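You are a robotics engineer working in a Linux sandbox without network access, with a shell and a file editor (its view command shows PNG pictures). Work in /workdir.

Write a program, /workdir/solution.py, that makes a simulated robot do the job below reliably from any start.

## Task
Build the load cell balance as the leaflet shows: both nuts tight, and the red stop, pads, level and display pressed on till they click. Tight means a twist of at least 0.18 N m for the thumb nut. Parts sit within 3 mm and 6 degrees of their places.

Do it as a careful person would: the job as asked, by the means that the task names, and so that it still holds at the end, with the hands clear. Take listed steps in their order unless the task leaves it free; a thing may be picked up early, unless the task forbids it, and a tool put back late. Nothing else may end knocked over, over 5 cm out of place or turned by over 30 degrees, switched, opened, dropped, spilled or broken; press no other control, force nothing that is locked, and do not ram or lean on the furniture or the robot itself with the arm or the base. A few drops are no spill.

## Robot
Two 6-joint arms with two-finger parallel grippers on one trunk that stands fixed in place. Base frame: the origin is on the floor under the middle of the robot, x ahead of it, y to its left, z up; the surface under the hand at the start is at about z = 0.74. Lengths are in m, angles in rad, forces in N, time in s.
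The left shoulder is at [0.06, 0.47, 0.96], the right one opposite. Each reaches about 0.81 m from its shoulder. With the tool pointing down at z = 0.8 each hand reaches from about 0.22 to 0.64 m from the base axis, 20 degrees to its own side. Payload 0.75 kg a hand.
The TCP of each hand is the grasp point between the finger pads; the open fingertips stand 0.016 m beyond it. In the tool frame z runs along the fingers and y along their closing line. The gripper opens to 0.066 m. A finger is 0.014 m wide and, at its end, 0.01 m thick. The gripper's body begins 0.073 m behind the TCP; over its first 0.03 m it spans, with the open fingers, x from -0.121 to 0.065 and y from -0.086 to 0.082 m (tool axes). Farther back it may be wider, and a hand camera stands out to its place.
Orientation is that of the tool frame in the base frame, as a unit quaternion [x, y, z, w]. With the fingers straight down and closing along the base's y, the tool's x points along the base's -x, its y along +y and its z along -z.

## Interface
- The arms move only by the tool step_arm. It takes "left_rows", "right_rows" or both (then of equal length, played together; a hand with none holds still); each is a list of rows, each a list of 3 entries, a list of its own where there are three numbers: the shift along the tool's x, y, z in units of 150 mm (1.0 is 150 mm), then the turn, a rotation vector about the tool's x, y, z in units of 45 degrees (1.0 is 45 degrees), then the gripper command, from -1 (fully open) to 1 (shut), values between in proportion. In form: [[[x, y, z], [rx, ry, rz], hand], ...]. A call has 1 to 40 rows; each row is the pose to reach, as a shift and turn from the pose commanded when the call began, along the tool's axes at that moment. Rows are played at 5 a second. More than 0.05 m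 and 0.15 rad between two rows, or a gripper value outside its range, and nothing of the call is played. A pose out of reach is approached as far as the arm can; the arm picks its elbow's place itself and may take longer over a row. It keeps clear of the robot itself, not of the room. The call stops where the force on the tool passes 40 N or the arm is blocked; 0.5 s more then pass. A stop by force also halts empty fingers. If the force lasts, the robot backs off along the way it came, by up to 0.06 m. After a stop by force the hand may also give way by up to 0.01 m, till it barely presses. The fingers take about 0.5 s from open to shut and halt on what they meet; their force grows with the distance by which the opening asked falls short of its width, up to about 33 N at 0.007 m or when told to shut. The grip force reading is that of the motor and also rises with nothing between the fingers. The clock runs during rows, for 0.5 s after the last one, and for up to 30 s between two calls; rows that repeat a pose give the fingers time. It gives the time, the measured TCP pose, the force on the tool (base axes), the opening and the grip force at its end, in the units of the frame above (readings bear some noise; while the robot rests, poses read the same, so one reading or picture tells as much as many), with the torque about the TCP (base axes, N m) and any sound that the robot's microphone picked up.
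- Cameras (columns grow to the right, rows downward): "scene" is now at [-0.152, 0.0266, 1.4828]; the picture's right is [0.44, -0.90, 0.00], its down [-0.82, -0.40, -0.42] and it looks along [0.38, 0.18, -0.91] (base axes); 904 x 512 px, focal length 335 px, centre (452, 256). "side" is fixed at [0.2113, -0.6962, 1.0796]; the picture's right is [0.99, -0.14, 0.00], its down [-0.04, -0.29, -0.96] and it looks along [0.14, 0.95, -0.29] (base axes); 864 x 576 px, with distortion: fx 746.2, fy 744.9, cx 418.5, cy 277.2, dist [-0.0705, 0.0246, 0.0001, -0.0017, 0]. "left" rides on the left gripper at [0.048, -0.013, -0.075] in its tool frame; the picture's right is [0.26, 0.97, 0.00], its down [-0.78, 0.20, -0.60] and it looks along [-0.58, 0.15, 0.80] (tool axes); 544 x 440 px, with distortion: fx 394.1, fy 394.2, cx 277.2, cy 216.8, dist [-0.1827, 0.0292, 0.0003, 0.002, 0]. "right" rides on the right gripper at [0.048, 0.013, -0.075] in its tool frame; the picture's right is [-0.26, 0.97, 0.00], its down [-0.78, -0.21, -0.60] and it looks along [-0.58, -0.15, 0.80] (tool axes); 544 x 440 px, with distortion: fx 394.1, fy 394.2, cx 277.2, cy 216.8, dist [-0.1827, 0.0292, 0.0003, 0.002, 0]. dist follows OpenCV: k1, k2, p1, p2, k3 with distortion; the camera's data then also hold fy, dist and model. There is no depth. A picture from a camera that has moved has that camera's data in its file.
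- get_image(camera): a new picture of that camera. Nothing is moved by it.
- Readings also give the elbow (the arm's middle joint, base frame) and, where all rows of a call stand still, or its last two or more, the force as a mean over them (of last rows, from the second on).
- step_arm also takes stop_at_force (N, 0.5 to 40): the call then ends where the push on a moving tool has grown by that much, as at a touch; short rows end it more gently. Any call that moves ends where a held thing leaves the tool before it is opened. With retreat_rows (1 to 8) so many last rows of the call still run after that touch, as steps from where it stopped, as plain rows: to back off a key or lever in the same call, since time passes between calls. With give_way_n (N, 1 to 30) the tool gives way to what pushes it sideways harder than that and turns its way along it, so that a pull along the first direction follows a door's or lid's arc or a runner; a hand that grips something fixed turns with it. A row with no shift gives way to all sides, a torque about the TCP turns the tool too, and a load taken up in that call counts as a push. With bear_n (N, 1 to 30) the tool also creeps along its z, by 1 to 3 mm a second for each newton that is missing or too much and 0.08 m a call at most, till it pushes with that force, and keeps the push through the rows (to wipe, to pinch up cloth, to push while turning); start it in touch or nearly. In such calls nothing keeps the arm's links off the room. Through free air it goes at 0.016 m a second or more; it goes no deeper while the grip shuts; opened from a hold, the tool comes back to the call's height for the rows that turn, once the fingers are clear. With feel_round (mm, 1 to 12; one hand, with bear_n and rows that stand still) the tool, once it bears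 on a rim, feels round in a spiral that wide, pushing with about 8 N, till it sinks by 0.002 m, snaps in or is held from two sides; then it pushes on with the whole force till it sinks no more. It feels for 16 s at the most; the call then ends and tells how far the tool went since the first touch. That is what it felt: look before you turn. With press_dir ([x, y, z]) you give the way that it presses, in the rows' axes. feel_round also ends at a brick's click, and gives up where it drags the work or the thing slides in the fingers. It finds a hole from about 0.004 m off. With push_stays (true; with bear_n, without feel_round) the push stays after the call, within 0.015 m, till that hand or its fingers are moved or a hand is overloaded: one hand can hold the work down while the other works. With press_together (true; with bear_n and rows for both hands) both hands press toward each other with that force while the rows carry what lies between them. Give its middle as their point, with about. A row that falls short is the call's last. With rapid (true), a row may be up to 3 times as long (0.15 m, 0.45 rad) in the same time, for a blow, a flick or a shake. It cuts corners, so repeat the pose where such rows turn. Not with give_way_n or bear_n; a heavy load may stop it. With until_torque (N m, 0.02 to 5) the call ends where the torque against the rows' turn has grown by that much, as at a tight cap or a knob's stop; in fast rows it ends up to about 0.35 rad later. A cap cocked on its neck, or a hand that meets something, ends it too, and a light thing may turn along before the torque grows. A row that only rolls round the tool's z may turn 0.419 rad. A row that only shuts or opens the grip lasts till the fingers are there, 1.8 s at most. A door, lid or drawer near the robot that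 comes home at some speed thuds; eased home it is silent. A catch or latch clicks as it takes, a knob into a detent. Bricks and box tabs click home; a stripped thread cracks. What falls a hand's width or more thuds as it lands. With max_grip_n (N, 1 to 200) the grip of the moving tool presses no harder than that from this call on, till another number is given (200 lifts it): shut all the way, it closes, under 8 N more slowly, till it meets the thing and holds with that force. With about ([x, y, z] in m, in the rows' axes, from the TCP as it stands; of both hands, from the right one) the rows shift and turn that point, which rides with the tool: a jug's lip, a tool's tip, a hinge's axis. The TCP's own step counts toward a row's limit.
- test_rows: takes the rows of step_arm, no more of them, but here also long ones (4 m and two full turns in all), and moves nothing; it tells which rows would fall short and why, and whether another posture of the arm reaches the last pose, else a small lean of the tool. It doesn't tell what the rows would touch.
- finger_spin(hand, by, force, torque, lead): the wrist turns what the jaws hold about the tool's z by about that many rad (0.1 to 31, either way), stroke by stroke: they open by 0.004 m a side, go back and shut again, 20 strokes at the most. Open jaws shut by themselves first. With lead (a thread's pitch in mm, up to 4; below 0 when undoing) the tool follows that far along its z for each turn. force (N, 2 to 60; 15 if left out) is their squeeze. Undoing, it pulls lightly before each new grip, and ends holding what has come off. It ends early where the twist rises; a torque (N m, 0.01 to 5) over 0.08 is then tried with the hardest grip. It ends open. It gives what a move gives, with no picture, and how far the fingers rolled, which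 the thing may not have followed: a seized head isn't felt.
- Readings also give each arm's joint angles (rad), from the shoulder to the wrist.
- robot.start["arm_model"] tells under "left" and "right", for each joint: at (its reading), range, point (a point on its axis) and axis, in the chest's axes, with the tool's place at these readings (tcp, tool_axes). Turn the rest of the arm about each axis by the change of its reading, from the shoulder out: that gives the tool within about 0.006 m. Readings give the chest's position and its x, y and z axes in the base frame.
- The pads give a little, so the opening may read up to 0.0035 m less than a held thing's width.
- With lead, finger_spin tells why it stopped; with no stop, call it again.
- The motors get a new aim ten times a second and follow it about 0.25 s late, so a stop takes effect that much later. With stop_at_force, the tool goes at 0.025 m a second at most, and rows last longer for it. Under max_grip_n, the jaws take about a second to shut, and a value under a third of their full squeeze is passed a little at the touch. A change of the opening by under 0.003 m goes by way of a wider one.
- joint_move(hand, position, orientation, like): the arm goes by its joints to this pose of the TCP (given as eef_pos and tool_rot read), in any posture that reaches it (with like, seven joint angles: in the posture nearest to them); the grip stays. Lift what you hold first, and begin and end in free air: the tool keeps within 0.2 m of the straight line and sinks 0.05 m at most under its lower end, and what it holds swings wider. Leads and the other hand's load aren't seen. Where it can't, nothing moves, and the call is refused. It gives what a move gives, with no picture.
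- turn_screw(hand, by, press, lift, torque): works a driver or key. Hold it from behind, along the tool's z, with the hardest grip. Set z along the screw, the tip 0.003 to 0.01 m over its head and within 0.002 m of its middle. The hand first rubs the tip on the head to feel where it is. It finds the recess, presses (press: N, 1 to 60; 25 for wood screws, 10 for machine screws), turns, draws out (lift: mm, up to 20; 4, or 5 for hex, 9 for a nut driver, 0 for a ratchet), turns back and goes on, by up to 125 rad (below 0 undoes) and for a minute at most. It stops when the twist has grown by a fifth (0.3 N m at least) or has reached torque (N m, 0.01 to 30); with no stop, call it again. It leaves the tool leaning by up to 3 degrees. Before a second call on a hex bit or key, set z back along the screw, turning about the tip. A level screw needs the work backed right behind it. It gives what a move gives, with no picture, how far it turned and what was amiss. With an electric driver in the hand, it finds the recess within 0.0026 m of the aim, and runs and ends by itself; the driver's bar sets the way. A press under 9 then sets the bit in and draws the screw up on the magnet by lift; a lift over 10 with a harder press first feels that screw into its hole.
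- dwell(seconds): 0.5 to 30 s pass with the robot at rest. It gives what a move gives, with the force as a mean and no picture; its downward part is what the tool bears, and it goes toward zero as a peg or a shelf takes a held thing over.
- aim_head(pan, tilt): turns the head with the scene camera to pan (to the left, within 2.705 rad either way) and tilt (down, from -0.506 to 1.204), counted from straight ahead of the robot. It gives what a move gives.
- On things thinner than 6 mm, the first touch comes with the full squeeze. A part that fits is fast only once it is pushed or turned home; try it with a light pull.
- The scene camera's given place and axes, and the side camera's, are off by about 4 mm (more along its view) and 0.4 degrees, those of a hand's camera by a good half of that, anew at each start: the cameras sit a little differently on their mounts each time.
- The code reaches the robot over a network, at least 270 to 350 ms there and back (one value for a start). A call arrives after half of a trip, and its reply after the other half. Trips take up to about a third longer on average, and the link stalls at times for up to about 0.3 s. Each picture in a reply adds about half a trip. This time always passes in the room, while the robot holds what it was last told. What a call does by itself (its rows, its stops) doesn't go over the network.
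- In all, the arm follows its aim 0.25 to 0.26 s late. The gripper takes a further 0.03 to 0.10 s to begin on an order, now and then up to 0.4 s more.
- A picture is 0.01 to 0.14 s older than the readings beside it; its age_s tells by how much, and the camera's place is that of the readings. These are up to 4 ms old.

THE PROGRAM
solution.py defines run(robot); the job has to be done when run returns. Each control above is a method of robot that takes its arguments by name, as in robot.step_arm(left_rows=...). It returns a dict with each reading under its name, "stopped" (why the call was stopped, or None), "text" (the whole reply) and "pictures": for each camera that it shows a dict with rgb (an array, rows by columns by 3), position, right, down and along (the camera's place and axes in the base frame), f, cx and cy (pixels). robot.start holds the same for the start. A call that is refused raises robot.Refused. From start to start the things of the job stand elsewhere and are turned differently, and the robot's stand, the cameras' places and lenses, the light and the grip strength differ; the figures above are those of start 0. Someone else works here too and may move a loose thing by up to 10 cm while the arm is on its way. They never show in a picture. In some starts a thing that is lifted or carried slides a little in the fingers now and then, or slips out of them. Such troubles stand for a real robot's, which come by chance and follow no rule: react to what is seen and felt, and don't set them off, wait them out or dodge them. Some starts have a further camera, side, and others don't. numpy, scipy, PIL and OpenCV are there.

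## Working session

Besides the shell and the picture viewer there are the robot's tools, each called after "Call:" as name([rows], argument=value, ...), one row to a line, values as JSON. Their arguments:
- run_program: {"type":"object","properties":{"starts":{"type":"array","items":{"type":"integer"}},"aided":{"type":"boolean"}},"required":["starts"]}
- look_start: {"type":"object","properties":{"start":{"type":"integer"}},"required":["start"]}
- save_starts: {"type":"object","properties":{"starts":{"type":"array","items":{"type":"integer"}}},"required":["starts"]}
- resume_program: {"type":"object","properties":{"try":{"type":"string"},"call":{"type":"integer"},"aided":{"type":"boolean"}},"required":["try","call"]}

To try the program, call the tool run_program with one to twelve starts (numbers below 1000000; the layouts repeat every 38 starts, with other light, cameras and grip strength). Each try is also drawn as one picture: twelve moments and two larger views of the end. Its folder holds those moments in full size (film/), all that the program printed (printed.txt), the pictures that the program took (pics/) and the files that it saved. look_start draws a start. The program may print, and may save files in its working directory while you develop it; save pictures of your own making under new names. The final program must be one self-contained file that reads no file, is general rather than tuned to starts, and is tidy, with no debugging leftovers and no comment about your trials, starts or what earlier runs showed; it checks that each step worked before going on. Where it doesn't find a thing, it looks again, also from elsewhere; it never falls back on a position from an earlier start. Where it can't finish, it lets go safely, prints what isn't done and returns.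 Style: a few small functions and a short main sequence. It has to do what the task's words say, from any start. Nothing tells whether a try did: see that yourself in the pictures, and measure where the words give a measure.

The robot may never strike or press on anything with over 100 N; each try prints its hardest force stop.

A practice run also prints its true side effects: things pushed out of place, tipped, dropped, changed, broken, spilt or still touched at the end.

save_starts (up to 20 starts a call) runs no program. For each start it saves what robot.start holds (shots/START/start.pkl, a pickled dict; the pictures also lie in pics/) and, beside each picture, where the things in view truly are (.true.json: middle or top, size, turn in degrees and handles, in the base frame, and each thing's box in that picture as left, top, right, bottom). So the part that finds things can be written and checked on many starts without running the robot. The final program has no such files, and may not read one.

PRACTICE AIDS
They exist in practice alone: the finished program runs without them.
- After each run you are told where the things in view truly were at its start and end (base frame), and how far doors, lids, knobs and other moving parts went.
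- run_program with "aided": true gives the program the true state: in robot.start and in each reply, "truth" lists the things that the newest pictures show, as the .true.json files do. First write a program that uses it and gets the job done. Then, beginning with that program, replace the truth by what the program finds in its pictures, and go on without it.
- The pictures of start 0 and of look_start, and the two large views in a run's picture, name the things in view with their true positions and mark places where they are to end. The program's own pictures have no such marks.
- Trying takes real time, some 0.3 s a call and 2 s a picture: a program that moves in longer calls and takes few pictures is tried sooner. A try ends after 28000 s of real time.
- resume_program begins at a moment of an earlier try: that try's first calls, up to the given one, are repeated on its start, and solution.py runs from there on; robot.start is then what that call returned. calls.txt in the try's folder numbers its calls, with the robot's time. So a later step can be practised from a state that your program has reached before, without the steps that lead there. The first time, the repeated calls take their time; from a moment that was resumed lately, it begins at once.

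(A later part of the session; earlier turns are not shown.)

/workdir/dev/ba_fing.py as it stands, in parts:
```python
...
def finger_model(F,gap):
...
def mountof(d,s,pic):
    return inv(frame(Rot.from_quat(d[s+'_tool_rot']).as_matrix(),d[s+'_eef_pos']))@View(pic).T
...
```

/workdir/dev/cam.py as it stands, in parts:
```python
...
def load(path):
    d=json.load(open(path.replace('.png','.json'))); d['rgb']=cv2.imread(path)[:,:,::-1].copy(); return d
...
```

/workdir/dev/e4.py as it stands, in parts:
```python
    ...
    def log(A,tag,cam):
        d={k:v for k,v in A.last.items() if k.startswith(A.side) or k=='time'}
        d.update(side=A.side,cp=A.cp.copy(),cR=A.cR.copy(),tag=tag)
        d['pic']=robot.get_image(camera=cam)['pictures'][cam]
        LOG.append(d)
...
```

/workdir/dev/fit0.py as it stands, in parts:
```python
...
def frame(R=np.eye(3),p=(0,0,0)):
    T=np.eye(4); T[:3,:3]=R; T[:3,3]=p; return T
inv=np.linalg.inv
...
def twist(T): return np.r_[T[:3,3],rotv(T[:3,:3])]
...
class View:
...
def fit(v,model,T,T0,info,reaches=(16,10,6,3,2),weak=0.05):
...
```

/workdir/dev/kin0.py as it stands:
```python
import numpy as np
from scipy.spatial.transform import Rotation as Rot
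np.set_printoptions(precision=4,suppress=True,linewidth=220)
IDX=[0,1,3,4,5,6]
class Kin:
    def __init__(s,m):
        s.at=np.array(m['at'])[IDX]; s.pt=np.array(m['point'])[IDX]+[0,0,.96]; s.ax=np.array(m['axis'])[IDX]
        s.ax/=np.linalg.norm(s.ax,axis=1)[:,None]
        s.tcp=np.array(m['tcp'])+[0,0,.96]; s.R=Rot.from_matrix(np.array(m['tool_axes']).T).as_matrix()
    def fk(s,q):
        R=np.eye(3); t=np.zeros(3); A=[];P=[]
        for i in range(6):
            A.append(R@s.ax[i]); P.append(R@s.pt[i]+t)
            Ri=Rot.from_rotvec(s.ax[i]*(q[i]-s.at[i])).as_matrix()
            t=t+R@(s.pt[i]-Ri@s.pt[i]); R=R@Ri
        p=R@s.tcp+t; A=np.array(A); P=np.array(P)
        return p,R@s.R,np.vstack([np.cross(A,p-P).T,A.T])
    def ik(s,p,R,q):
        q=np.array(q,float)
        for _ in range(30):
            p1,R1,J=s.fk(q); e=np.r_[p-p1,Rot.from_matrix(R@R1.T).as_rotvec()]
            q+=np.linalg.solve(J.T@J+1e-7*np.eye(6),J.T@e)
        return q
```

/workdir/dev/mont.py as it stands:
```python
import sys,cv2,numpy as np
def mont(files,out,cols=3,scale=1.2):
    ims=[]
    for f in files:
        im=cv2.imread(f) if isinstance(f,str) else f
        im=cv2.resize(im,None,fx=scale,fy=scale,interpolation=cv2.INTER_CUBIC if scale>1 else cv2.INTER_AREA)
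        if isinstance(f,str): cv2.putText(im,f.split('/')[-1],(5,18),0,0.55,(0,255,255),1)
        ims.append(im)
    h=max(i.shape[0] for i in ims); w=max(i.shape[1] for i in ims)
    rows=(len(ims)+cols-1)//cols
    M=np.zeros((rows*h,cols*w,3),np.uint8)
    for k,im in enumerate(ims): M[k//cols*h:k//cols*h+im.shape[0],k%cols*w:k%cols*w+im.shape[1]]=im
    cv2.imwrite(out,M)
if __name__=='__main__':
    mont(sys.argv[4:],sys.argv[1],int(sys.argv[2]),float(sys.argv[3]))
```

View /tmp/a.png

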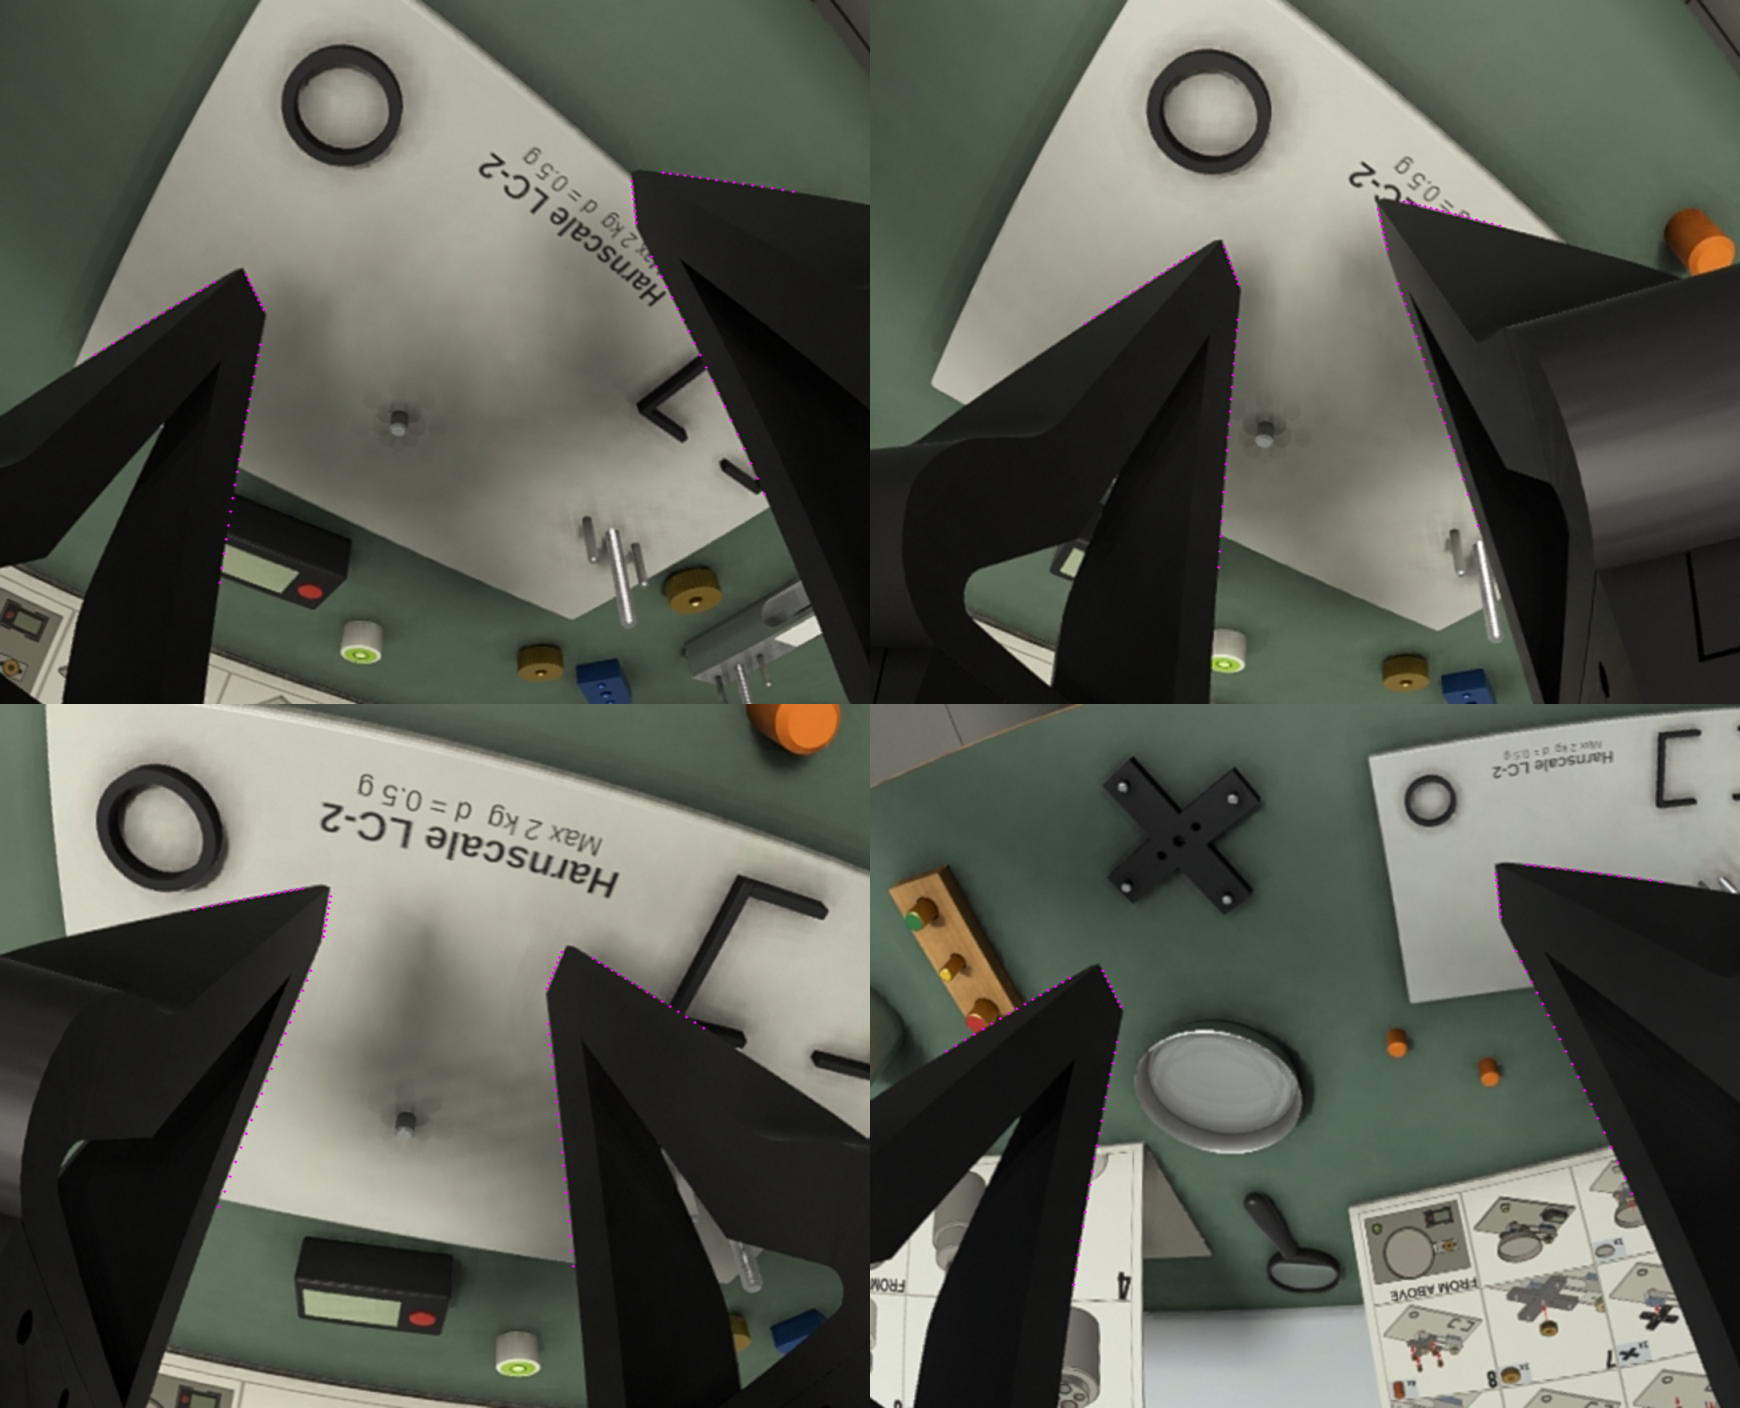

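```bash
cd /workdir; python3 dev/an2.py | grep -A1 'off+base\|+scale'; cat > /tmp/t.py <<'E'
import sys,pickle; sys.path.insert(0,'/workdir/dev')
from ba_fing import *
from kin0 import *
F={'x0': 8.07, 'x1': -1.6, 'z': 15.85, 't': 2.64, 'sa': 20.57, 'sb': 35.39, 'st': 41.66, 'sy': 9.69, 'y0': -0.35}
LOG,am,tr=pickle.load(open('runs/006_start14/log.pkl','rb'))
info=np.diag(1/np.array([.002]*3+[.003]*3)**2)
for s in ('left','right'):
    L=[d for d in LOG if 'pic' in d and d['side']==s]
    M=np.array([mountof(d,s,d['pic']) for d in L]); MT=frame(Rot.from_matrix(M[:,:3,:3]).mean().as_matrix(),M[:,:3,3].mean(0))
    D=[]
    for d in L[:12]:
        T,q,res=fit(View(d['pic']),finger_model(F,.066),inv(MT),inv(MT),info,(20,14,10,6,3,2)); D.append(np.r_[twist(inv(T)@inv(MT))*1000,q])
    print(s,MT[:3,3],np.median(D,0),np.std(D,0))
    K=Kin(am[s]); E=[];Tq=[]
    for d in LOG:
        if d['side']!=s: continue
        R=Rot.from_quat(d[s+'_tool_rot']).as_matrix(); q0=K.ik(np.array(d[s+'_eef_pos']),R,np.array(d[s+'_joint angles'])[IDX]); qc=K.ik(d['cp'],d['cR'],q0)
        J=K.fk(q0)[2]; E.append(qc-q0); Tq.append(J.T@np.r_[d[s+'_contact_force'],d[s+'_torque']])
    E=np.array(E);Tq=np.array(Tq); ok=abs(E).max(1)<0.07
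    for j in range(6):
        p=np.polyfit(E[ok,j],Tq[ok,j],1); print(j,p,np.corrcoef(E[ok,j],Tq[ok,j])[0,1].round(2),np.percentile(E[ok,j],[5,25,50,75,95])*1000)
E
python3 /tmp/t.py
```

```text
left off+base 98.1 off [-28.2  -1.    2.6  85.   -6.2  -2. ] mount [-1.6 -0.7  1.2  1.2 -1.4  0. ] base [ 0.2 -4.7 -3.2] scale 0.0 [0. 0. 0.] [0. 0. 0. 0. 0. 0.] 
   rms [0.66 0.29 0.3  2.12 2.02 0.91]
left +scale 80.2 off [-29.    0.   -0.4  85.3  -3.5  -2.6] mount [-1.9 -0.7  0.7  1.4 -1.9  0. ] base [ 0.5 -4.5 -1.2] scale -5.8 [0. 0. 0.] [0. 0. 0. 0. 0. 0.] 
   rms [0.33 0.24 0.19 2.03 3.13 1.  ]
--
right off+base 83.7 off [ 18.1   7.1  -1.1 -57.6   8.  -16.8] mount [-0.3  1.4 -4.6  3.2 -4.6 -0. ] base [-1.6 -1.9 -1.6] scale 0.0 [0. 0. 0.] [0. 0. 0. 0. 0. 0.] 
   rms [0.57 0.48 0.29 2.62 1.6  1.49]
right +scale 49.0 off [ 18.1   6.1  -4.4 -57.1  12.7 -17.3] mount [-0.9  1.3 -5.2  3.3 -4.9 -0. ] base [-2.1 -2.2  2.2] scale -8.8 [0. 0. 0.] [0. 0. 0. 0. 0. 0.] 
   rms [0.32 0.3  0.18 2.62 1.28 1.37]
left [ 0.0473 -0.0126 -0.0743] [-2.2492 -0.4671  1.2692  0.6612 -0.2548 -1.032   0.9716] [0.0071 0.0112 0.022  0.1701 0.1426 0.2333 0.0253]
0 [-45.7232  -0.0117] -0.3 [-3.5175 -1.0779  0.1241  0.6538  2.625 ]
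1 [26.614   0.5445] 0.25 [-35.4669  -9.7125   1.5554   5.7964   9.9108]
2 [-332.7803    1.7905] -0.79 [-10.5486  -2.8663   3.5725   7.4938  14.1195]
3 [-2.9983  0.0228] -0.08 [ 4.2075  4.8901  5.5182  6.3838 11.9562]
4 [260.482    1.4827] 0.45 [-9.4365 -5.6341 -3.1582  0.0774  3.4248]
5 [-3.0522 -0.0064] -0.42 [-10.268   -5.5175  -3.7252  -3.0428   1.4037]
right [ 0.0472  0.0129 -0.0756] [-1.1309  0.7643 -2.715   1.7275 -1.0879 -2.6424  0.9545] [0.0061 0.0073 0.0258 0.2005 0.1056 0.1318 0.0226]
0 [-90.0452   0.0352] -0.62 [-3.3172 -1.3424 -0.2967  0.5329  4.4369]
1 [14.5345  0.1899] 0.18 [-37.9289 -12.4004   0.6127   4.8424   9.9157]
2 [-245.9831    1.3932] -0.54 [-5.2618  0.7783  4.3238  9.8908 14.5993]
3 [-0.9621 -0.0228] -0.02 [-2.5942 -1.9665 -0.6477  0.004   5.3048]
4 [75.3061  0.4545] 0.18 [-12.0049  -6.577   -2.5176   0.414    3.5184]
5 [-5.4737 -0.0086] -0.56 [-5.8504  0.6021  2.3735  3.4148  4.8264]
```

```bash
cd /workdir; python3 - <<'E'
import pickle,numpy as np
np.set_printoptions(precision=4,suppress=True,linewidth=200)
d=pickle.load(open('shots/0/start.pkl','rb'))
print([k for k in d])
for s in ('left','right'):
    m=d['arm_model'][s]; print(s); 
    for k in m: print(k,m[k])
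print({k:v for k,v in d['pictures']['left'].items() if k!='rgb'})
print({k:v for k,v in d['pictures']['scene'].items() if k!='rgb'})
print(set(tuple(np.round(pickle.load(open(f'shots/{i}/start.pkl','rb'))['chest position'],3)) for i in range(38)))
E
head -c 2500 runs/007_start0/printed.txt; cat stats.py | head -40
```

```text
['stopped', 'text', 'time', 'left_eef_pos', 'left_tool_rot', 'left_contact_force', 'left_torque', 'left_finger_gap', 'left_finger_force', 'left_joint angles', 'left_elbow', 'right_eef_pos', 'right_tool_rot', 'right_contact_force', 'right_torque', 'right_finger_gap', 'right_finger_force', 'right_joint angles', 'right_elbow', 'chest position', 'chest axes', 'head pan, tilt', 'pictures', 'arm_model']
left
at [0.48415, -0.04119, 0.0, 1.83644, -0.0007, 1.3563, 0.48258]
range [[-3.05433, 3.05433], [-1.81514, 1.22173], [0.0, 0.0], [0.03491, 3.10669], [-3.05433, 3.05433], [-1.8326, 2.19911], [-3.05433, 3.05433]]
point [[0.06, 0.47, -0.048], [0.06, 0.47, 0.0], [0.06, 0.47, 0.0], [0.1017, 0.4481, 0.3022], [0.2743, 0.3573, 0.2577], [0.3606, 0.3119, 0.2354], [0.3597, 0.3125, 0.1307]]
axis [[0.0, 0.0, -1.0], [0.4654, 0.8851, 0.0], [0.0, 0.0, 0.0], [0.4654, 0.8851, 0.0], [-0.8629, 0.4537, 0.2225], [0.4655, 0.885, 0.0006], [0.0084, -0.0051, 1.0]]
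slides [False, False, False, False, False, False, False]
tcp [0.359, 0.313, 0.0357]
tool_axes [[-1.0, 0.0008, 0.0076], [0.0008, 1.0, 0.0051], [-0.0076, 0.0051, -1.0]]
right
at [1.00356, 0.75643, 0.0, 0.76637, 0.00157, 1.63572, 1.00095]
range [[-3.05433, 3.05433], [-1.81514, 1.22173], [0.0, 0.0], [0.03491, 3.10669], [-3.05433, 3.05433], [-1.8326, 2.19911], [-3.05433, 3.05433]]
point [[0.06, -0.47, -0.0481], [0.06, -0.47, 0.0], [0.06, -0.47, 0.0], [0.1939, -0.2598, 0.1773], [0.3013, -0.0913, 0.1869], [0.3549, -0.0071, 0.1917], [0.3538, -0.0085, 0.087]]
axis [[0.0, 0.0, 1.0], [-0.8434, 0.5373, 0.0], [0.0, 0.0, 0.0], [-0.8434, 0.5373, 0.0], [0.5367, 0.8424, 0.0479], [-0.8434, 0.5373, 0.0016], [-0.0104, -0.0134, -0.9999]]
slides [False, False, False, False, False, False, False]
tcp [0.3529, -0.0098, -0.008]
tool_axes [[-1.0, -0.0019, 0.0097], [-0.002, 0.9999, -0.0134], [-0.0096, -0.0134, -0.9999]]
{'position': array([0.3116, 0.3002, 1.0704]), 'right': array([-0.2557,  0.9668,  0.0069]), 'down': array([0.78  , 0.2021, 0.5922]), 'along': array([ 0.5711,  0.1568, -0.8057]), 'f': 394.1, 'cx': 277.2, 'cy': 216.8, 'fy': 394.2, 'dist': array([-0.1827,  0.0292,  0.0003,  0.002 ,  0.    ]), 'model': 'radial', 'age_s': 0.131}
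{'position': array([-0.152 ,  0.0266,  1.4828]), 'right': array([ 0.4367, -0.8996,  0.    ]), 'down': array([-0.8162, -0.3962, -0.4206]), 'along': array([ 0.3784,  0.1837, -0.9072]), 'f': 335.3, 'cx': 452.0, 'cy': 256.0, 'age_s': 0.107}
{(np.float64(-0.0), np.float64(-0.0), np.float64(0.96))}
-1 0.0658 0.1
-0.6 0.0532 0.0
-0.2 0.0401 0.0
0.2 0.0261 0.1
0.6 0.0132 0.1
1 0.0001 26.1
-1 0.066 0.1
-0.6 0.0533 0.1
-0.2 0.0399 0.0
0.2 0.0258 0.1
0.6 0.0131 0.0
1 0.0 26.3
time: 59.2
left_eef_pos: [0.3296, 0.1116, 0.7703]
left_tool_rot: [0.0, 1.0, 0.002, 0.001]
left_contact_force: [-3.3, 2.7, 0.3]
left_torque: [-0.19, -0.21, -0.04]
left_finger_gap: 0.0
left_finger_force: 25.8
left_joint angles: [0.927, 0.625, 0.0, 1.669, -0.003, 0.852, 0.929]
left_elbow: [0.195, 0.2889, 1.1673]
right_eef_pos: [0.2963, -0.2985, 0.9476]
right_tool_rot: [-0.003, 1.0, 0.004, -0.001]
right_contact_force: [1.7, 0.5, 1.4]
right_torque: [-0.12, 0.23, -0.02]
right_finger_gap: 0.0657
right_finger_force: 0.0
right_joint angles: [0.621, -0.145, 0.0, 2.121, 0.009, 1.162, 0.613]
right_elbow: [0.0733, -0.4601, 1.2639]
left joints allow a turn about the tool's z of: [3.84, -2.094]
chest position: [-0.0001, -0.0001, 0.9599]
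chest axes: [[1.0, 0.0, 0.0], [0.0, 1.0, 0.0], [0.0, 0.0, 1.0]]
head pan, tilt: [0.452, 1.136]
stopped in row 2 (left hand): the force on the tool changed by as much as was asked; the commanded pose now lies on the row's line, as far along as the tool got
time: 60.6
left_eef_pos: [0.3297, 0.1116, 0.7704]
left_tool_rot: [0.0, 1.0, 0.002, 0.001]
left_contact_force: [-2.3, 2.4, -0.5]
left_mean force: [-2.92, 2.78, -0.3]
left_torque: [-0.19, -0.18, 0.0]
left_finger_gap: 0.0
left_finger_force: 26.2
left_joint angles: [0.927, 0.625, 0.0, 1.667, -0.003, 0.8
time: 61.9
left_eef_pos: [0.326, 0.1173, 0.8281]
left_tool_rot: [0.0, 1.0, 0.02, -0.013]
left_contact_force: [-0.7, 0.9, -5.7]
left_torque: [-0.21, -0.14, -0.03]
left_finger_gap: 0.0
left_finger_force: 25.1
left_joint angles: [0.927, 0.517, 0.0, 1.634, -0.003, 1.04, 0.929]
left_elbow: [0.1821, 0.3086, 1.1896]
right_eef_pos: [0.2963, -0.2985, 0.9474]
right_tool_rot: [-0.003, 1.0, 0.004, -0.001]
rig
0.275 [0.327  0.2788 0.7604] [-5.7  5.3  3.1] None
0.27 [0.3272 0.2733 0.761 ] [-6.9  6.   2.4] None
0.265 [0.3274 0.2728 0.761 ] [-7.2 11.6  7.4] None
0.26 [0.3278 0.2728 0.761 ] [-8.9 17.3 11.8] None
0.255 [0.3278 0.2726 0.7612] [-10.5  25.3  16.9] None
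0.25 [0.3281 0.2712 0.7601] [-0.5 14.1 11.3] stopped in row 2 (left hand): the force on the tool passed its limit at 50 N (the readings are from after the stop); the commanded pose is now the measured one
0.245 [0.3266 0.2713 0.7609] [-6.6  7.9  0. ] None
[]
import json,glob,pickle,numpy as np,collections
allp=collections.defaultdict(list)
for s in range(38):
    d=pickle.load(open(f'shots/{s}/start.pkl','rb'))
    th={}
    for f in glob.glob(f'shots/{s}/pics/*.true.json'):
        for t in json.load(open(f))['things']:
            th[(t['name'],tuple(t['centre']))]=t
    cnt=collections.Counter(k[0] for k in th)
    print(s,list(d['pictures']),d['left_eef_pos'],d['right_eef_pos'],d['text'].split('\n')[-1],len(th), d['pictures']['scene']['position'], d['pictures']['scene']['f'], d['pictures']['left']['f'],d['pictures']['left']['rgb'].shape)
    for t in th.values(): allp[t['name']].append(t['centre']+[t['yaw'],t['tilt']]+t['size'])
for k,v in allp.items():
    v=np.array(v); print(k,len(v),'\n  ',v.min(0),'\n  ',v.max(0))
for k in ['bar load cell','display module','balance base','pan carrier','round pan']:
    print(k,[ (v[0],v[1],v[3]) for v in allp[k]])
```

```bash
mkdir -p /workdir/src && cd /workdir/src && cat > a_geom.py <<'E'
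"""Builds the load cell balance.  Lengths are in mm; a pose is a 4 x 4 matrix."""
import itertools
from dataclasses import dataclass

import cv2
import numpy as np
from numpy.linalg import inv, norm
from scipy.optimize import least_squares
from scipy.spatial.transform import Rotation

TABLE = 740.0


class Trouble(Exception):
    """A step did not work."""


# ---------------------------------------------------------------- poses

def frame(rotation, place):
    pose = np.eye(4)
    pose[:3, :3], pose[:3, 3] = rotation, place
    return pose


def at(x=0, y=0, z=0):
    return frame(np.eye(3), (x, y, z))


def nudge(shift_and_turn):
    v = np.asarray(shift_and_turn, float)
    return frame(cv2.Rodrigues(v[3:])[0], v[:3])


def twist(pose):
    return np.r_[pose[:3, 3], Rotation.from_matrix(pose[:3, :3]).as_rotvec()]


def rx(angle):
    return nudge([0, 0, 0, angle, 0, 0])


def ry(angle):
    return nudge([0, 0, 0, 0, angle, 0])


def rz(angle):
    return nudge([0, 0, 0, 0, 0, angle])


def apply(pose, points):
    return np.asarray(points, float) @ pose[:3, :3].T + pose[:3, 3]


def yaw_of(pose):
    return np.arctan2(pose[1, 0], pose[0, 0])


def between(a, b, share):
    """The pose a share of the way along the straight line from a to b."""
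    return a @ nudge(share * twist(inv(a) @ b))

E
cat > b_vision.py <<'E'

# ---------------------------------------------------------------- fitting outlines to pictures

def sample(image, uv):
    uv = np.asarray(uv, np.float32)
    return cv2.remap(image, uv[..., 0], uv[..., 1], cv2.INTER_LINEAR)


class View:
    """A picture with its camera; `free` marks the pixels that nothing known stands before."""

    def __init__(self, picture):
        self.image = cv2.GaussianBlur(picture["rgb"].astype(np.float32), (0, 0), 0.7)
        self.focal = np.array([picture["f"], picture.get("fy", picture["f"])])
        self.centre = np.array([picture["cx"], picture["cy"]])
        self.dist = np.array(picture.get("dist", np.zeros(5)), float)
        axes = Rotation.from_matrix(np.c_[picture["right"], picture["down"], picture["along"]])
        self.pose = frame(axes.as_matrix(), 1000 * np.array(picture["position"]))
        self.free = np.pad(np.ones(np.array(self.image.shape[:2]) - 6, np.float32), 3)

    def pixels(self, seen):
        """Where points given in the camera's frame show in the picture."""
        x, y = np.moveaxis(seen[..., :2] / np.maximum(seen[..., 2:], 1), -1, 0)
        k1, k2, p1, p2, k3 = self.dist
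        r = np.minimum(x * x + y * y, 2)
        gain = 1 + r * (k1 + r * (k2 + r * k3))
        bent = [x * gain + 2 * p1 * x * y + p2 * (r + 2 * x * x), y * gain + 2 * p2 * x * y + p1 * (r + 2 * y * y)]
        return np.stack(bent, -1) * self.focal + self.centre

    def project(self, points):
        return self.pixels(apply(inv(self.pose), points))

    def hide(self, points, rim=3):
        """Marks what the convex body with these corners covers."""
        points = np.asarray(points)
        uv = self.project((points[:, None] + points[None]).reshape(-1, 3) / 2)
        hull = cv2.convexHull(np.clip(uv, -3000, 3000).round().astype(np.int32))
        cv2.fillConvexPoly(self.free, hull, 0)
        cv2.polylines(self.free, [hull], True, 0, 2 * rim + 1)

    def outline(self, shape, seen):
        """The shape's edge points, their pixels, outward normals and colours, and which show."""
        edges = shape(inv(seen)[:3, 3])
        points = apply(seen, edges[:, :3])
        uv = self.pixels(points)
        along, out = (self.pixels(points + 0.1 * edges[:, k:k + 3] @ seen[:3, :3].T) - uv for k in (3, 6))
        normal = along[:, ::-1] * (1, -1) / (norm(along, axis=1)[:, None] + 1e-9)
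        normal *= np.where((normal * out).sum(1) < 0, -1, 1)[:, None]
        shows = (points[:, 2] > 20) & (sample(self.free, uv[None])[0] > 0.5)
        return edges[:, :3], uv, normal, edges[:, 9:], shows

    def edge_offsets(self, uv, normal, colours, reach):
        """How far along each normal the nearest strong edge lies, and how much it counts."""
        steps = np.arange(-reach - 2, reach + 2.1, 0.5)
        line = uv[:, None] + steps[None, :, None] * normal[:, None]
        rgb = sample(self.image, line)
        value, light = (rgb * colours[:, None, :3]).sum(2), rgb.mean(2)
        drop = value[:, :-4] - value[:, 4:]
        drop = np.where(colours[:, 3:] > 0, abs(drop), drop)
        contrast = drop / ((light[:, :-4] + light[:, 4:]) / 2 + 25) * (sample(self.free, line)[:, 2:-2] > 0.5)
        before, here, after = drop[:, :-2], drop[:, 1:-1], drop[:, 2:]
        contrast = contrast[:, 1:-1] * ((here >= before) & (here > after))
        best = (np.minimum(contrast, 0.5) * np.exp(-0.5 * (steps[3:-3] / reach) ** 2)).argmax(1)
        offset = steps[3:-3] + 0.25 * (before - after) / np.minimum(before - 2 * here + after, -1e-6)
        each = np.arange(len(uv)), best
        return np.clip(offset[each], -reach - 2, reach + 2), np.clip((contrast[each] - 0.05) / 0.1, 0, 1)

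    def refine(self, shape, seen, prior, trust, reaches):
        """Draws the shape onto the picture's edges, held near the prior pose by `trust`."""
        for reach in reaches:
            points, uv, normal, colours, shows = self.outline(shape, seen)
            if shows.sum() < 8:
                return Fit(self.pose @ seen, 0, 0, np.zeros((6, 6)))
            points, uv, normal = points[shows], uv[shows], normal[shows]
            offset, strength = self.edge_offsets(uv, normal, colours[shows], reach)
            steps = np.diag([1e-2] * 3 + [1e-5] * 3)
            slopes = np.array([((self.pixels(apply(seen @ nudge(s), points)) - uv) * normal).sum(1) / s.sum()
                               for s in steps])
            for k in range(1, 6):
                miss = offset + ((uv - self.pixels(apply(seen, points))) * normal).sum(1)
                width = max(0.6, reach * 0.6 ** k)
                weighted = slopes * strength / (1 + (miss / width) ** 2) ** 2 / max(width, 1) ** 2
                pull = weighted @ miss - trust @ twist(inv(prior) @ seen)
                seen = seen @ nudge(np.linalg.solve(weighted @ slopes.T + trust, pull))
        hits = ((abs(miss) < 1.2) & (strength > 0.2)).sum()
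        return Fit(self.pose @ seen, hits / len(miss), hits, weighted @ slopes.T)

    def shifts(self, shape, seen, span, count=3):
        """The shifts within `span` pixels that lay the shape's outline best on edges."""
        _, uv, normal, colours, _ = self.outline(shape, seen)
        soft, edge = cv2.GaussianBlur(np.log(self.image + 20), (0, 0), 2.5), 2 * span
        slope = np.dstack([cv2.Sobel(soft, -1, 1, 0), cv2.Sobel(soft, -1, 0, 1)]) / 8 * self.free[..., None]
        slope = np.pad(slope, ((edge, edge), (edge, edge), (0, 0)))
        near = ((uv > -span) & (uv < np.array(self.free.shape[::-1]) + span - 1)).all(1)
        score = np.zeros((2 * span // 3 + 1,) * 2, np.float32)
        for (u, v), n, c in zip(uv[near].round().astype(int) + span, normal[near], colours[near]):
            drop = slope[v:v + edge + 1:3, u:u + edge + 1:3] @ -np.outer(n, c[:3]).ravel()
            score += np.clip(abs(drop) / 2 if c[3] else drop, -0.02, 0.07)
        peaks = np.argwhere(score == cv2.dilate(score, np.ones((5, 5))))
        return sorted(3.0 * peaks[:, ::-1] - span, key=lambda s: -score[tuple(((s[::-1] + span) / 3).astype(int))])[:count]

    def fit(self, shape, pose, spread, span=0, turns=(0,)):
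        """Finds the shape near a pose that is known to within `spread` along and about its axes."""
        prior, trust = inv(self.pose) @ pose, np.diag(1 / np.square(spread))
        if not span:
            return self.refine(shape, prior, prior, trust, (6, 4, 3, 2))
        fits = []
        for seen in (prior @ rz(turn) for turn in turns):
            steps = np.diag([1] * 3 + [1e-3] * 3)
            slopes = np.array([(self.pixels((seen @ nudge(s))[:3, 3]) - self.pixels(seen[:3, 3])) / s.sum() for s in steps])
            gain = inv(trust) @ slopes @ inv(slopes.T @ inv(trust) @ slopes + np.eye(2))
            fits += [self.refine(shape, seen @ nudge(gain @ shift), prior, trust, (12, 8, 5, 3, 2))
                     for shift in self.shifts(shape, seen, span)]
        return max(fits, key=lambda fit: fit.share * fit.hits)


@dataclass
class Fit:
    pose: np.ndarray
    share: float            # of the outline's visible points, those that lie on an edge
    hits: int
    sharpness: np.ndarray   # inverse covariance of the pose, by the picture alone

E
cat > c_parts.py <<'E'

# ---------------------------------------------------------------- the shapes of things
# An edge point is a row: place, direction, outward direction, and the mix of R, G, B that is
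# greater inside than outside, with a 1 after it where either side may be the greater.

BRIGHT, DARK, EITHER = (0.5, 0.2, 0.3, 0), (-0.33, -0.33, -0.33, 0), (0.33, 0.33, 0.33, 1)
RED, BLUE, WARM, LIME = (1, -1, 0, 0), (-0.5, -0.5, 1, 0), (1, -0.4, -0.6, 0), (0, 1, -1, 0)


def polygon(corners, step=2.0):
    """Points and outward normals along a polygon given anticlockwise."""
    corners, rows = np.array(corners, float), []
    for a, b in zip(corners, np.roll(corners, -1, 0)):
        length = norm(b - a)
        x, y = (b - a) / length
        rows += [[*(a + s * np.array([x, y])), y, -x] for s in np.linspace(1.2, length - 1.2, max(2, int(length / step)))]
    return np.array(rows)


def rectangle(length, width, x=0, step=2.0):
    return polygon(np.array([(-1, -1), (1, -1), (1, 1), (-1, 1)]) * (length / 2, width / 2) + (x, 0), step)


def circle(radius, x=0, y=0, count=32):
    """A negative radius makes a hole."""
    angles = np.arange(count) * 2 * np.pi / count
    out = np.c_[np.cos(angles), np.sin(angles)]
    return np.c_[radius * out + (x, y), out]


def flat(line, z, colour):
    zero = np.zeros(len(line))
    return np.c_[line[:, :2], z + zero, -line[:, 3], line[:, 2], zero, line[:, 2:], zero, np.tile(colour, (len(line), 1))]


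def prism(line, low, high, colour, eye):
    """The level edges of an upright body that bound it as seen from the eye."""
    facing = ((eye[:2] - line[:, :2]) * line[:, 2:]).sum(1) > 0
    top, foot = flat(line[facing != (eye[2] > high)], high, colour), flat(line[facing != (eye[2] < low)], low, colour)
    top[:, 8], foot[:, 8] = 1, -1
    return np.vstack([top, foot])


def cylinder(radius, low, high, colour, eye, x=0, y=0, count=32):
    towards = eye[:2] - (x, y)
    angles = np.arctan2(*towards[::-1]) + np.array([-1, 1]) * np.arccos(min(1, radius / norm(towards)))
    flanks = [[x + radius * np.cos(a), y + radius * np.sin(a), z, 0, 0, 1, np.cos(a), np.sin(a), 0, *colour]
              for a in angles for z in np.arange(low + 1.5, high - 1, 3)]
    return np.vstack([prism(circle(radius, x, y, count), low, high, colour, eye), *flanks])


PLATE_TOP = 15.0
STUD, PEG, RING, BRACKETS = (22.4, 83.3), (22.4, -22.9), (-54.7, -94.9), (-53.6, 70.4)
BRACKET = np.array([(21.6, 12.1), (21.6, 35.6), (-21.6, 35.6), (-21.6, 12.1),
                    (-18.6, 12.1), (-18.6, 32.6), (18.6, 32.6), (18.6, 12.1)])
PLATE_RIM = rectangle(168.8, 248.3, step=5)
BRACKET_RIMS = np.vstack([polygon(side * BRACKET + BRACKETS, 3) for side in (1, -1)])


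def plate_shape(eye):
    """The base, from the middle of its top face."""
    return np.vstack([prism(PLATE_RIM, -6.2, 0, BRIGHT, eye), prism(BRACKET_RIMS, 0, 4.3, DARK, eye),
                      prism(circle(14.45, *RING), 0, 5, DARK, eye), prism(circle(-11.4, *RING), 0, 5, DARK, eye)])


def finger_shape(gap):
    """The edges that a hand's camera sees of its fingers, in the tool's frame."""
    lines = [((-1.6, -0.35, 15.9), (8.1, -0.35, 15.9), (0, -1, 0.3), 8),
             ((-1.6, -0.35, 15.9), (-19.3, 4.5, -34.1), (0, -1, 0), 20),
             ((8.1, 2.3, 15.9), (14.3, 14.8, -14.1), (1, 0, 1), 16)]
    rows = np.array([[*point, *np.subtract(b, a) / norm(np.subtract(b, a)), *out]
                     for a, b, out, count in lines for point in np.linspace(a, b, count + 2)[1:-1]])
    rows[:, 1] += gap / 2
    rows = np.vstack([rows, rows * ((1, -1, 1) * 3)])
    return lambda eye: np.c_[rows, np.tile(DARK, (len(rows), 1))]


BLADE = np.array([(-1.6, -0.4, 15.9), (8.1, -0.4, 15.9), (8.1, 2.3, 15.9), (-23.2, 5.5, -45), (-23.2, 27, -45),
                  (20.7, -0.4, -45), (20.7, 27.6, -45)])
KNUCKLE = np.array([(x, y, z) for x, z in ((29, -38), (5, -45), (30, -52)) for y in (-0.4, 24)])


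def finger_bodies(gap):
    return [(body + (0, gap / 2, 0)) * (1, side, 1) for body in (BLADE, KNUCKLE) for side in (1, -1)]

E
cat > d_arm.py <<'E'

# ---------------------------------------------------------------- the arms

UPPER_ARM, FOREARM, HAND = 305.9, 300.1, 199.7
REACH, OPEN, FINGERTIP = 597.0, 66.0, 16.0
DOWN = ry(np.pi)
LAG = np.array([[-2, -35, -13, -5, -8, -4], [2, 8, 15, 5, 3, 4]]) / 1000   # command less angle, each way
ERROR_SPREAD = np.r_[0.05, 0.02, 0.02, 0.08, 0.03, 0.03, [2] * 3, [0.003] * 3, 10, 10, 6]


def forward(q):
    """The tool's pose from the shoulder."""
    return (rz(q[0]) @ ry(q[1]) @ at(z=UPPER_ARM) @ ry(q[2]) @ at(z=FOREARM)
            @ rz(q[3]) @ ry(q[4]) @ rz(q[5]) @ at(z=HAND))


def joints(pose):
    """The joint angles that put the tool at a pose from the shoulder."""
    x, y, z = wrist = pose[:3, 3] - HAND * pose[:3, 2]
    elbow = np.arccos(np.clip((wrist @ wrist - UPPER_ARM ** 2 - FOREARM ** 2) / (2 * UPPER_ARM * FOREARM), -1, 1))
    lift = np.arctan2(np.hypot(x, y), z) - np.arctan2(FOREARM * np.sin(elbow), UPPER_ARM + FOREARM * np.cos(elbow))
    swing = np.arctan2(y, x)
    r = (rz(swing) @ ry(lift + elbow)).T @ pose
    return np.array([swing, lift, elbow, np.arctan2(r[1, 2], r[0, 2]), np.arccos(np.clip(r[2, 2], -1, 1)),
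                     np.arctan2(r[2, 1], -r[2, 0])])


class Arm:
    """One arm.  Its poses are the true ones: it corrects for its joints' offsets and friction."""

    def __init__(self, robot, side):
        self.robot, self.side, self.sign = robot, side, 1 if side == "left" else -1
        self.shoulder = at(*1000 * (np.array(robot.start["chest position"]) + robot.start["arm_model"][side]["point"][1]))
        self.error = np.zeros(15)   # of the joints, the camera's mount and the shoulder's place
        self.lag, self.way, self.opening = LAG.copy(), np.ones(6, int), OPEN
        self.read(robot.start)
        self.command = self.q
        self.mount = inv(self.shoulder @ forward(self.q)) @ View(robot.start["pictures"][side]).pose

    def read(self, reply):
        turn = Rotation.from_quat(reply[self.side + "_tool_rot"]).as_matrix()
        self.q = joints(inv(self.shoulder) @ frame(turn, 1000 * np.array(reply[self.side + "_eef_pos"])))
        self.gap, self.reply = 1000 * reply[self.side + "_finger_gap"], reply

    @property
    def tool(self):
        return at(*self.error[12:]) @ self.shoulder @ forward(self.q + self.error[:6])

    def solve(self, pose):
        return joints(inv(at(*self.error[12:]) @ self.shoulder) @ pose) - self.error[:6]

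    def reaches(self, pose, reach=REACH):
        q = self.solve(pose)
        bend = np.arccos((reach ** 2 - UPPER_ARM ** 2 - FOREARM ** 2) / (2 * UPPER_ARM * FOREARM))
        return bend < q[2] < 2.5 and abs(q[3]) < 1.4 and 0.3 < q[4] < 2.1 and abs(q[5]) < 2.9

    def rest(self):
        """Sets the command anew where the arm stands, after a call that left it unknown."""
        pose = self.shoulder @ forward(self.q)
        self.command = self.q
        self.read(self.robot.joint_move(hand=self.side, position=list(pose[:3, 3] / 1000),
                                        orientation=list(Rotation.from_matrix(pose[:3, :3]).as_quat()),
                                        like=self.reply[self.side + "_joint angles"]))

    def play(self, commands, **options):
        """Sends joint commands as rows, with rows put between those that lie too far apart."""
        poses = [forward(self.command)]
        for a, b in zip([self.command, *commands], commands):
            step = twist(inv(forward(a)) @ forward(b))
            count = int(max(norm(step[:3]) / 45, norm(step[3:]) / 0.135)) + 1
            poses += [forward(q) for q in np.linspace(a, b, count + 1)[1:]]
        for k in range(0, len(poses) - 1, 40):
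            steps = [twist(inv(poses[k]) @ pose) for pose in poses[k + 1:k + 41]]
            rows = [[list(s[:3] / 150), list(s[3:] / (np.pi / 4)), 1 - 2 * self.opening / OPEN] for s in steps]
            self.read(self.robot.step_arm(**{self.side + "_rows": rows}, **options))
            self.command = joints(poses[k + len(rows)])
            if self.reply["stopped"]:
                self.rest()
                raise Trouble("the %s arm was stopped" % self.side)

    def follow(self, path, free=True):
        """Goes through joint angles, each command leading by the lag for the way the joint turns."""
        commands, q = [], self.q
        for goal in path:
            self.way = np.where(abs(goal - q) > 2e-4, goal > q, self.way)
            commands.append(goal + self.lag[self.way, range(6)])
            q = goal
        self.play(commands + commands[-1:])
        if free:
            self.learn()

    def learn(self):
        self.lag[self.way, range(6)] = np.clip(self.command - self.q, -0.08, 0.08)

    def line(self, start, goal, step):
        way = twist(inv(start) @ goal)
        count = int(max(norm(way[:3]) / step, norm(way[3:]) / 0.13)) + 1
        return [self.solve(between(start, goal, share)) for share in np.arange(1, count + 1) / count]

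    def move(self, *goals, step=40, free=True):
        """Takes the tool along straight lines through the goals, `step` mm a row."""
        self.follow([q for a, b in zip((self.tool, *goals), goals) for q in self.line(a, b, step)], free)

    def settle(self, goal, within=0.4):
        """Comes to a pose exactly, with every joint's slack taken up for going on downwards."""
        q = self.solve(goal)
        ways = np.where(self.solve(at(z=-15) @ goal) > q, 1, -1)
        for _ in range(3):
            back = q - ways * np.array([3, 8, 5, 6, 8, 6]) / 1000
            self.follow([back, back, (back + q) / 2, q])
            if norm((self.tool - goal)[:3, 3]) < within:
                break

    def grip(self, opening, **options):
        self.opening = opening
        self.play([self.command] * 2, **options)

    def look(self):
        """A picture from the hand, at the camera's true pose and with the fingers marked."""
        view = View(self.robot.get_image(camera=self.side)["pictures"][self.side])
        self.q = joints(inv(self.shoulder) @ view.pose @ inv(self.mount))
        view.pose = self.tool @ nudge(self.error[6:12]) @ self.mount
        for body in finger_bodies(self.gap):
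            view.hide(apply(self.tool, body))
        return view

    def calibrate(self, sights):
        """Fits the arm's errors to sights: joint angles, a thing's pose (None: the fingers) and its fit."""
        def misses(error):
            mount, out = nudge(error[6:12]) @ self.mount, [error / ERROR_SPREAD]
            for q, pose, seen, weight in sights:
                tool = at(*error[12:]) @ self.shoulder @ forward(q + error[:6])
                out.append(weight @ twist(inv(tool @ mount @ seen) @ (tool if pose is None else pose)))
            return np.concatenate(out)
        self.error = least_squares(misses, self.error, x_scale=ERROR_SPREAD, loss="soft_l1", f_scale=2).x

E
cat > /workdir/dev/build.sh <<'E'
#!/bin/bash
# usage: build.sh [experiment file]
cd /workdir; cat src/[a-z]_*.py $1 > solution.py; cat src/[a-z]_*.py > dev/sol.py; python3 -c "import ast;ast.parse(open('solution.py').read())"; wc -l solution.py
E
chmod +x /workdir/dev/build.sh; /workdir/dev/build.sh
cat > /workdir/dev/viz.py <<'E'
import sys; sys.path.insert(0,'/workdir/dev')
from sol import *
from mont import mont
import pickle, json
np.set_printoptions(precision=3,suppress=True,linewidth=220)
def load(path):
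    d=json.load(open(path.replace('.png','.json'))); d['rgb']=cv2.imread(path)[:,:,::-1].copy(); return d
def draw(v,items=(),scale=2,gamma=0.8,mask=True,crop=None,text=None):
    im=(255*(v.image[:,:,::-1]/255)**gamma)
    if mask: im=im*(1-0.25*(1-v.free[...,None]))+(1-v.free[...,None])*np.array([50,0,0])
    im=cv2.resize(np.clip(im,0,255).astype(np.uint8),None,fx=scale,fy=scale,interpolation=cv2.INTER_CUBIC)
    cols=[(255,0,255),(0,255,255),(255,255,0),(0,0,255)]
    for k,(shape,pose) in enumerate(items):
        _,uv,n,c,ok=v.outline(shape,inv(v.pose)@pose)
        for u,o in zip(uv,ok):
            if abs(u).max()<2000 and (o or not mask): cv2.circle(im,tuple(np.round(((u+.5)*scale-.5)*16).astype(int)),18,cols[k%4],-1,cv2.LINE_AA,4)
    if crop is not None:
        u,w=crop; u=np.array(u)*scale; x0,y0=np.clip((u-w*scale/2).astype(int),0,np.array(im.shape[1::-1])-w*scale); im=im[y0:y0+w*scale,x0:x0+w*scale].copy()
    if text: cv2.putText(im,text,(4,16),0,0.5,(0,255,255),1,cv2.LINE_AA)
    return im
E
cat > /tmp/t.py <<'E'
from viz import *
LOG=pickle.load(open('runs/007_start0/log.pkl','rb'))[0]
class R: start=pickle.load(open('shots/0/start.pkl','rb'))
ims=[]
for s in ('right','left'):
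    A=Arm(R,s); L=[d for d in LOG if d['tag']=='fing' and d['side']==s]
    print(A.mount, A.q, A.tool)
    v=View(L[0]['pic']); v.pose=A.mount; f=v.fit(finger_shape(66),np.eye(4),ERROR_SPREAD[6:12],span=24); print(f.share,twist(inv(f.pose)))
    for d in L[2:5]:
        v=View(d['pic']); v.pose=inv(f.pose)@A.mount; gap=d[s+'_finger_gap']*1000
        for b in finger_bodies(gap): v.hide(b)
        ims.append(draw(v,[(finger_shape(gap),np.eye(4))],1,0.6))
mont(ims,'/tmp/a.png',3,1)
E
cd /workdir; PYTHONPATH=dev python3 /tmp/t.py
```

```text
406 solution.pyTraceback (most recent call last):
  File "/tmp/t.py", line 1, in <module>
    from viz import *
  File "/workdir/dev/viz.py", line 2, in <module>
    from sol import *
  File "/workdir/dev/sol.py", line 5, in <module>
    import cv2
ModuleNotFoundError: No module named 'cv2'
```

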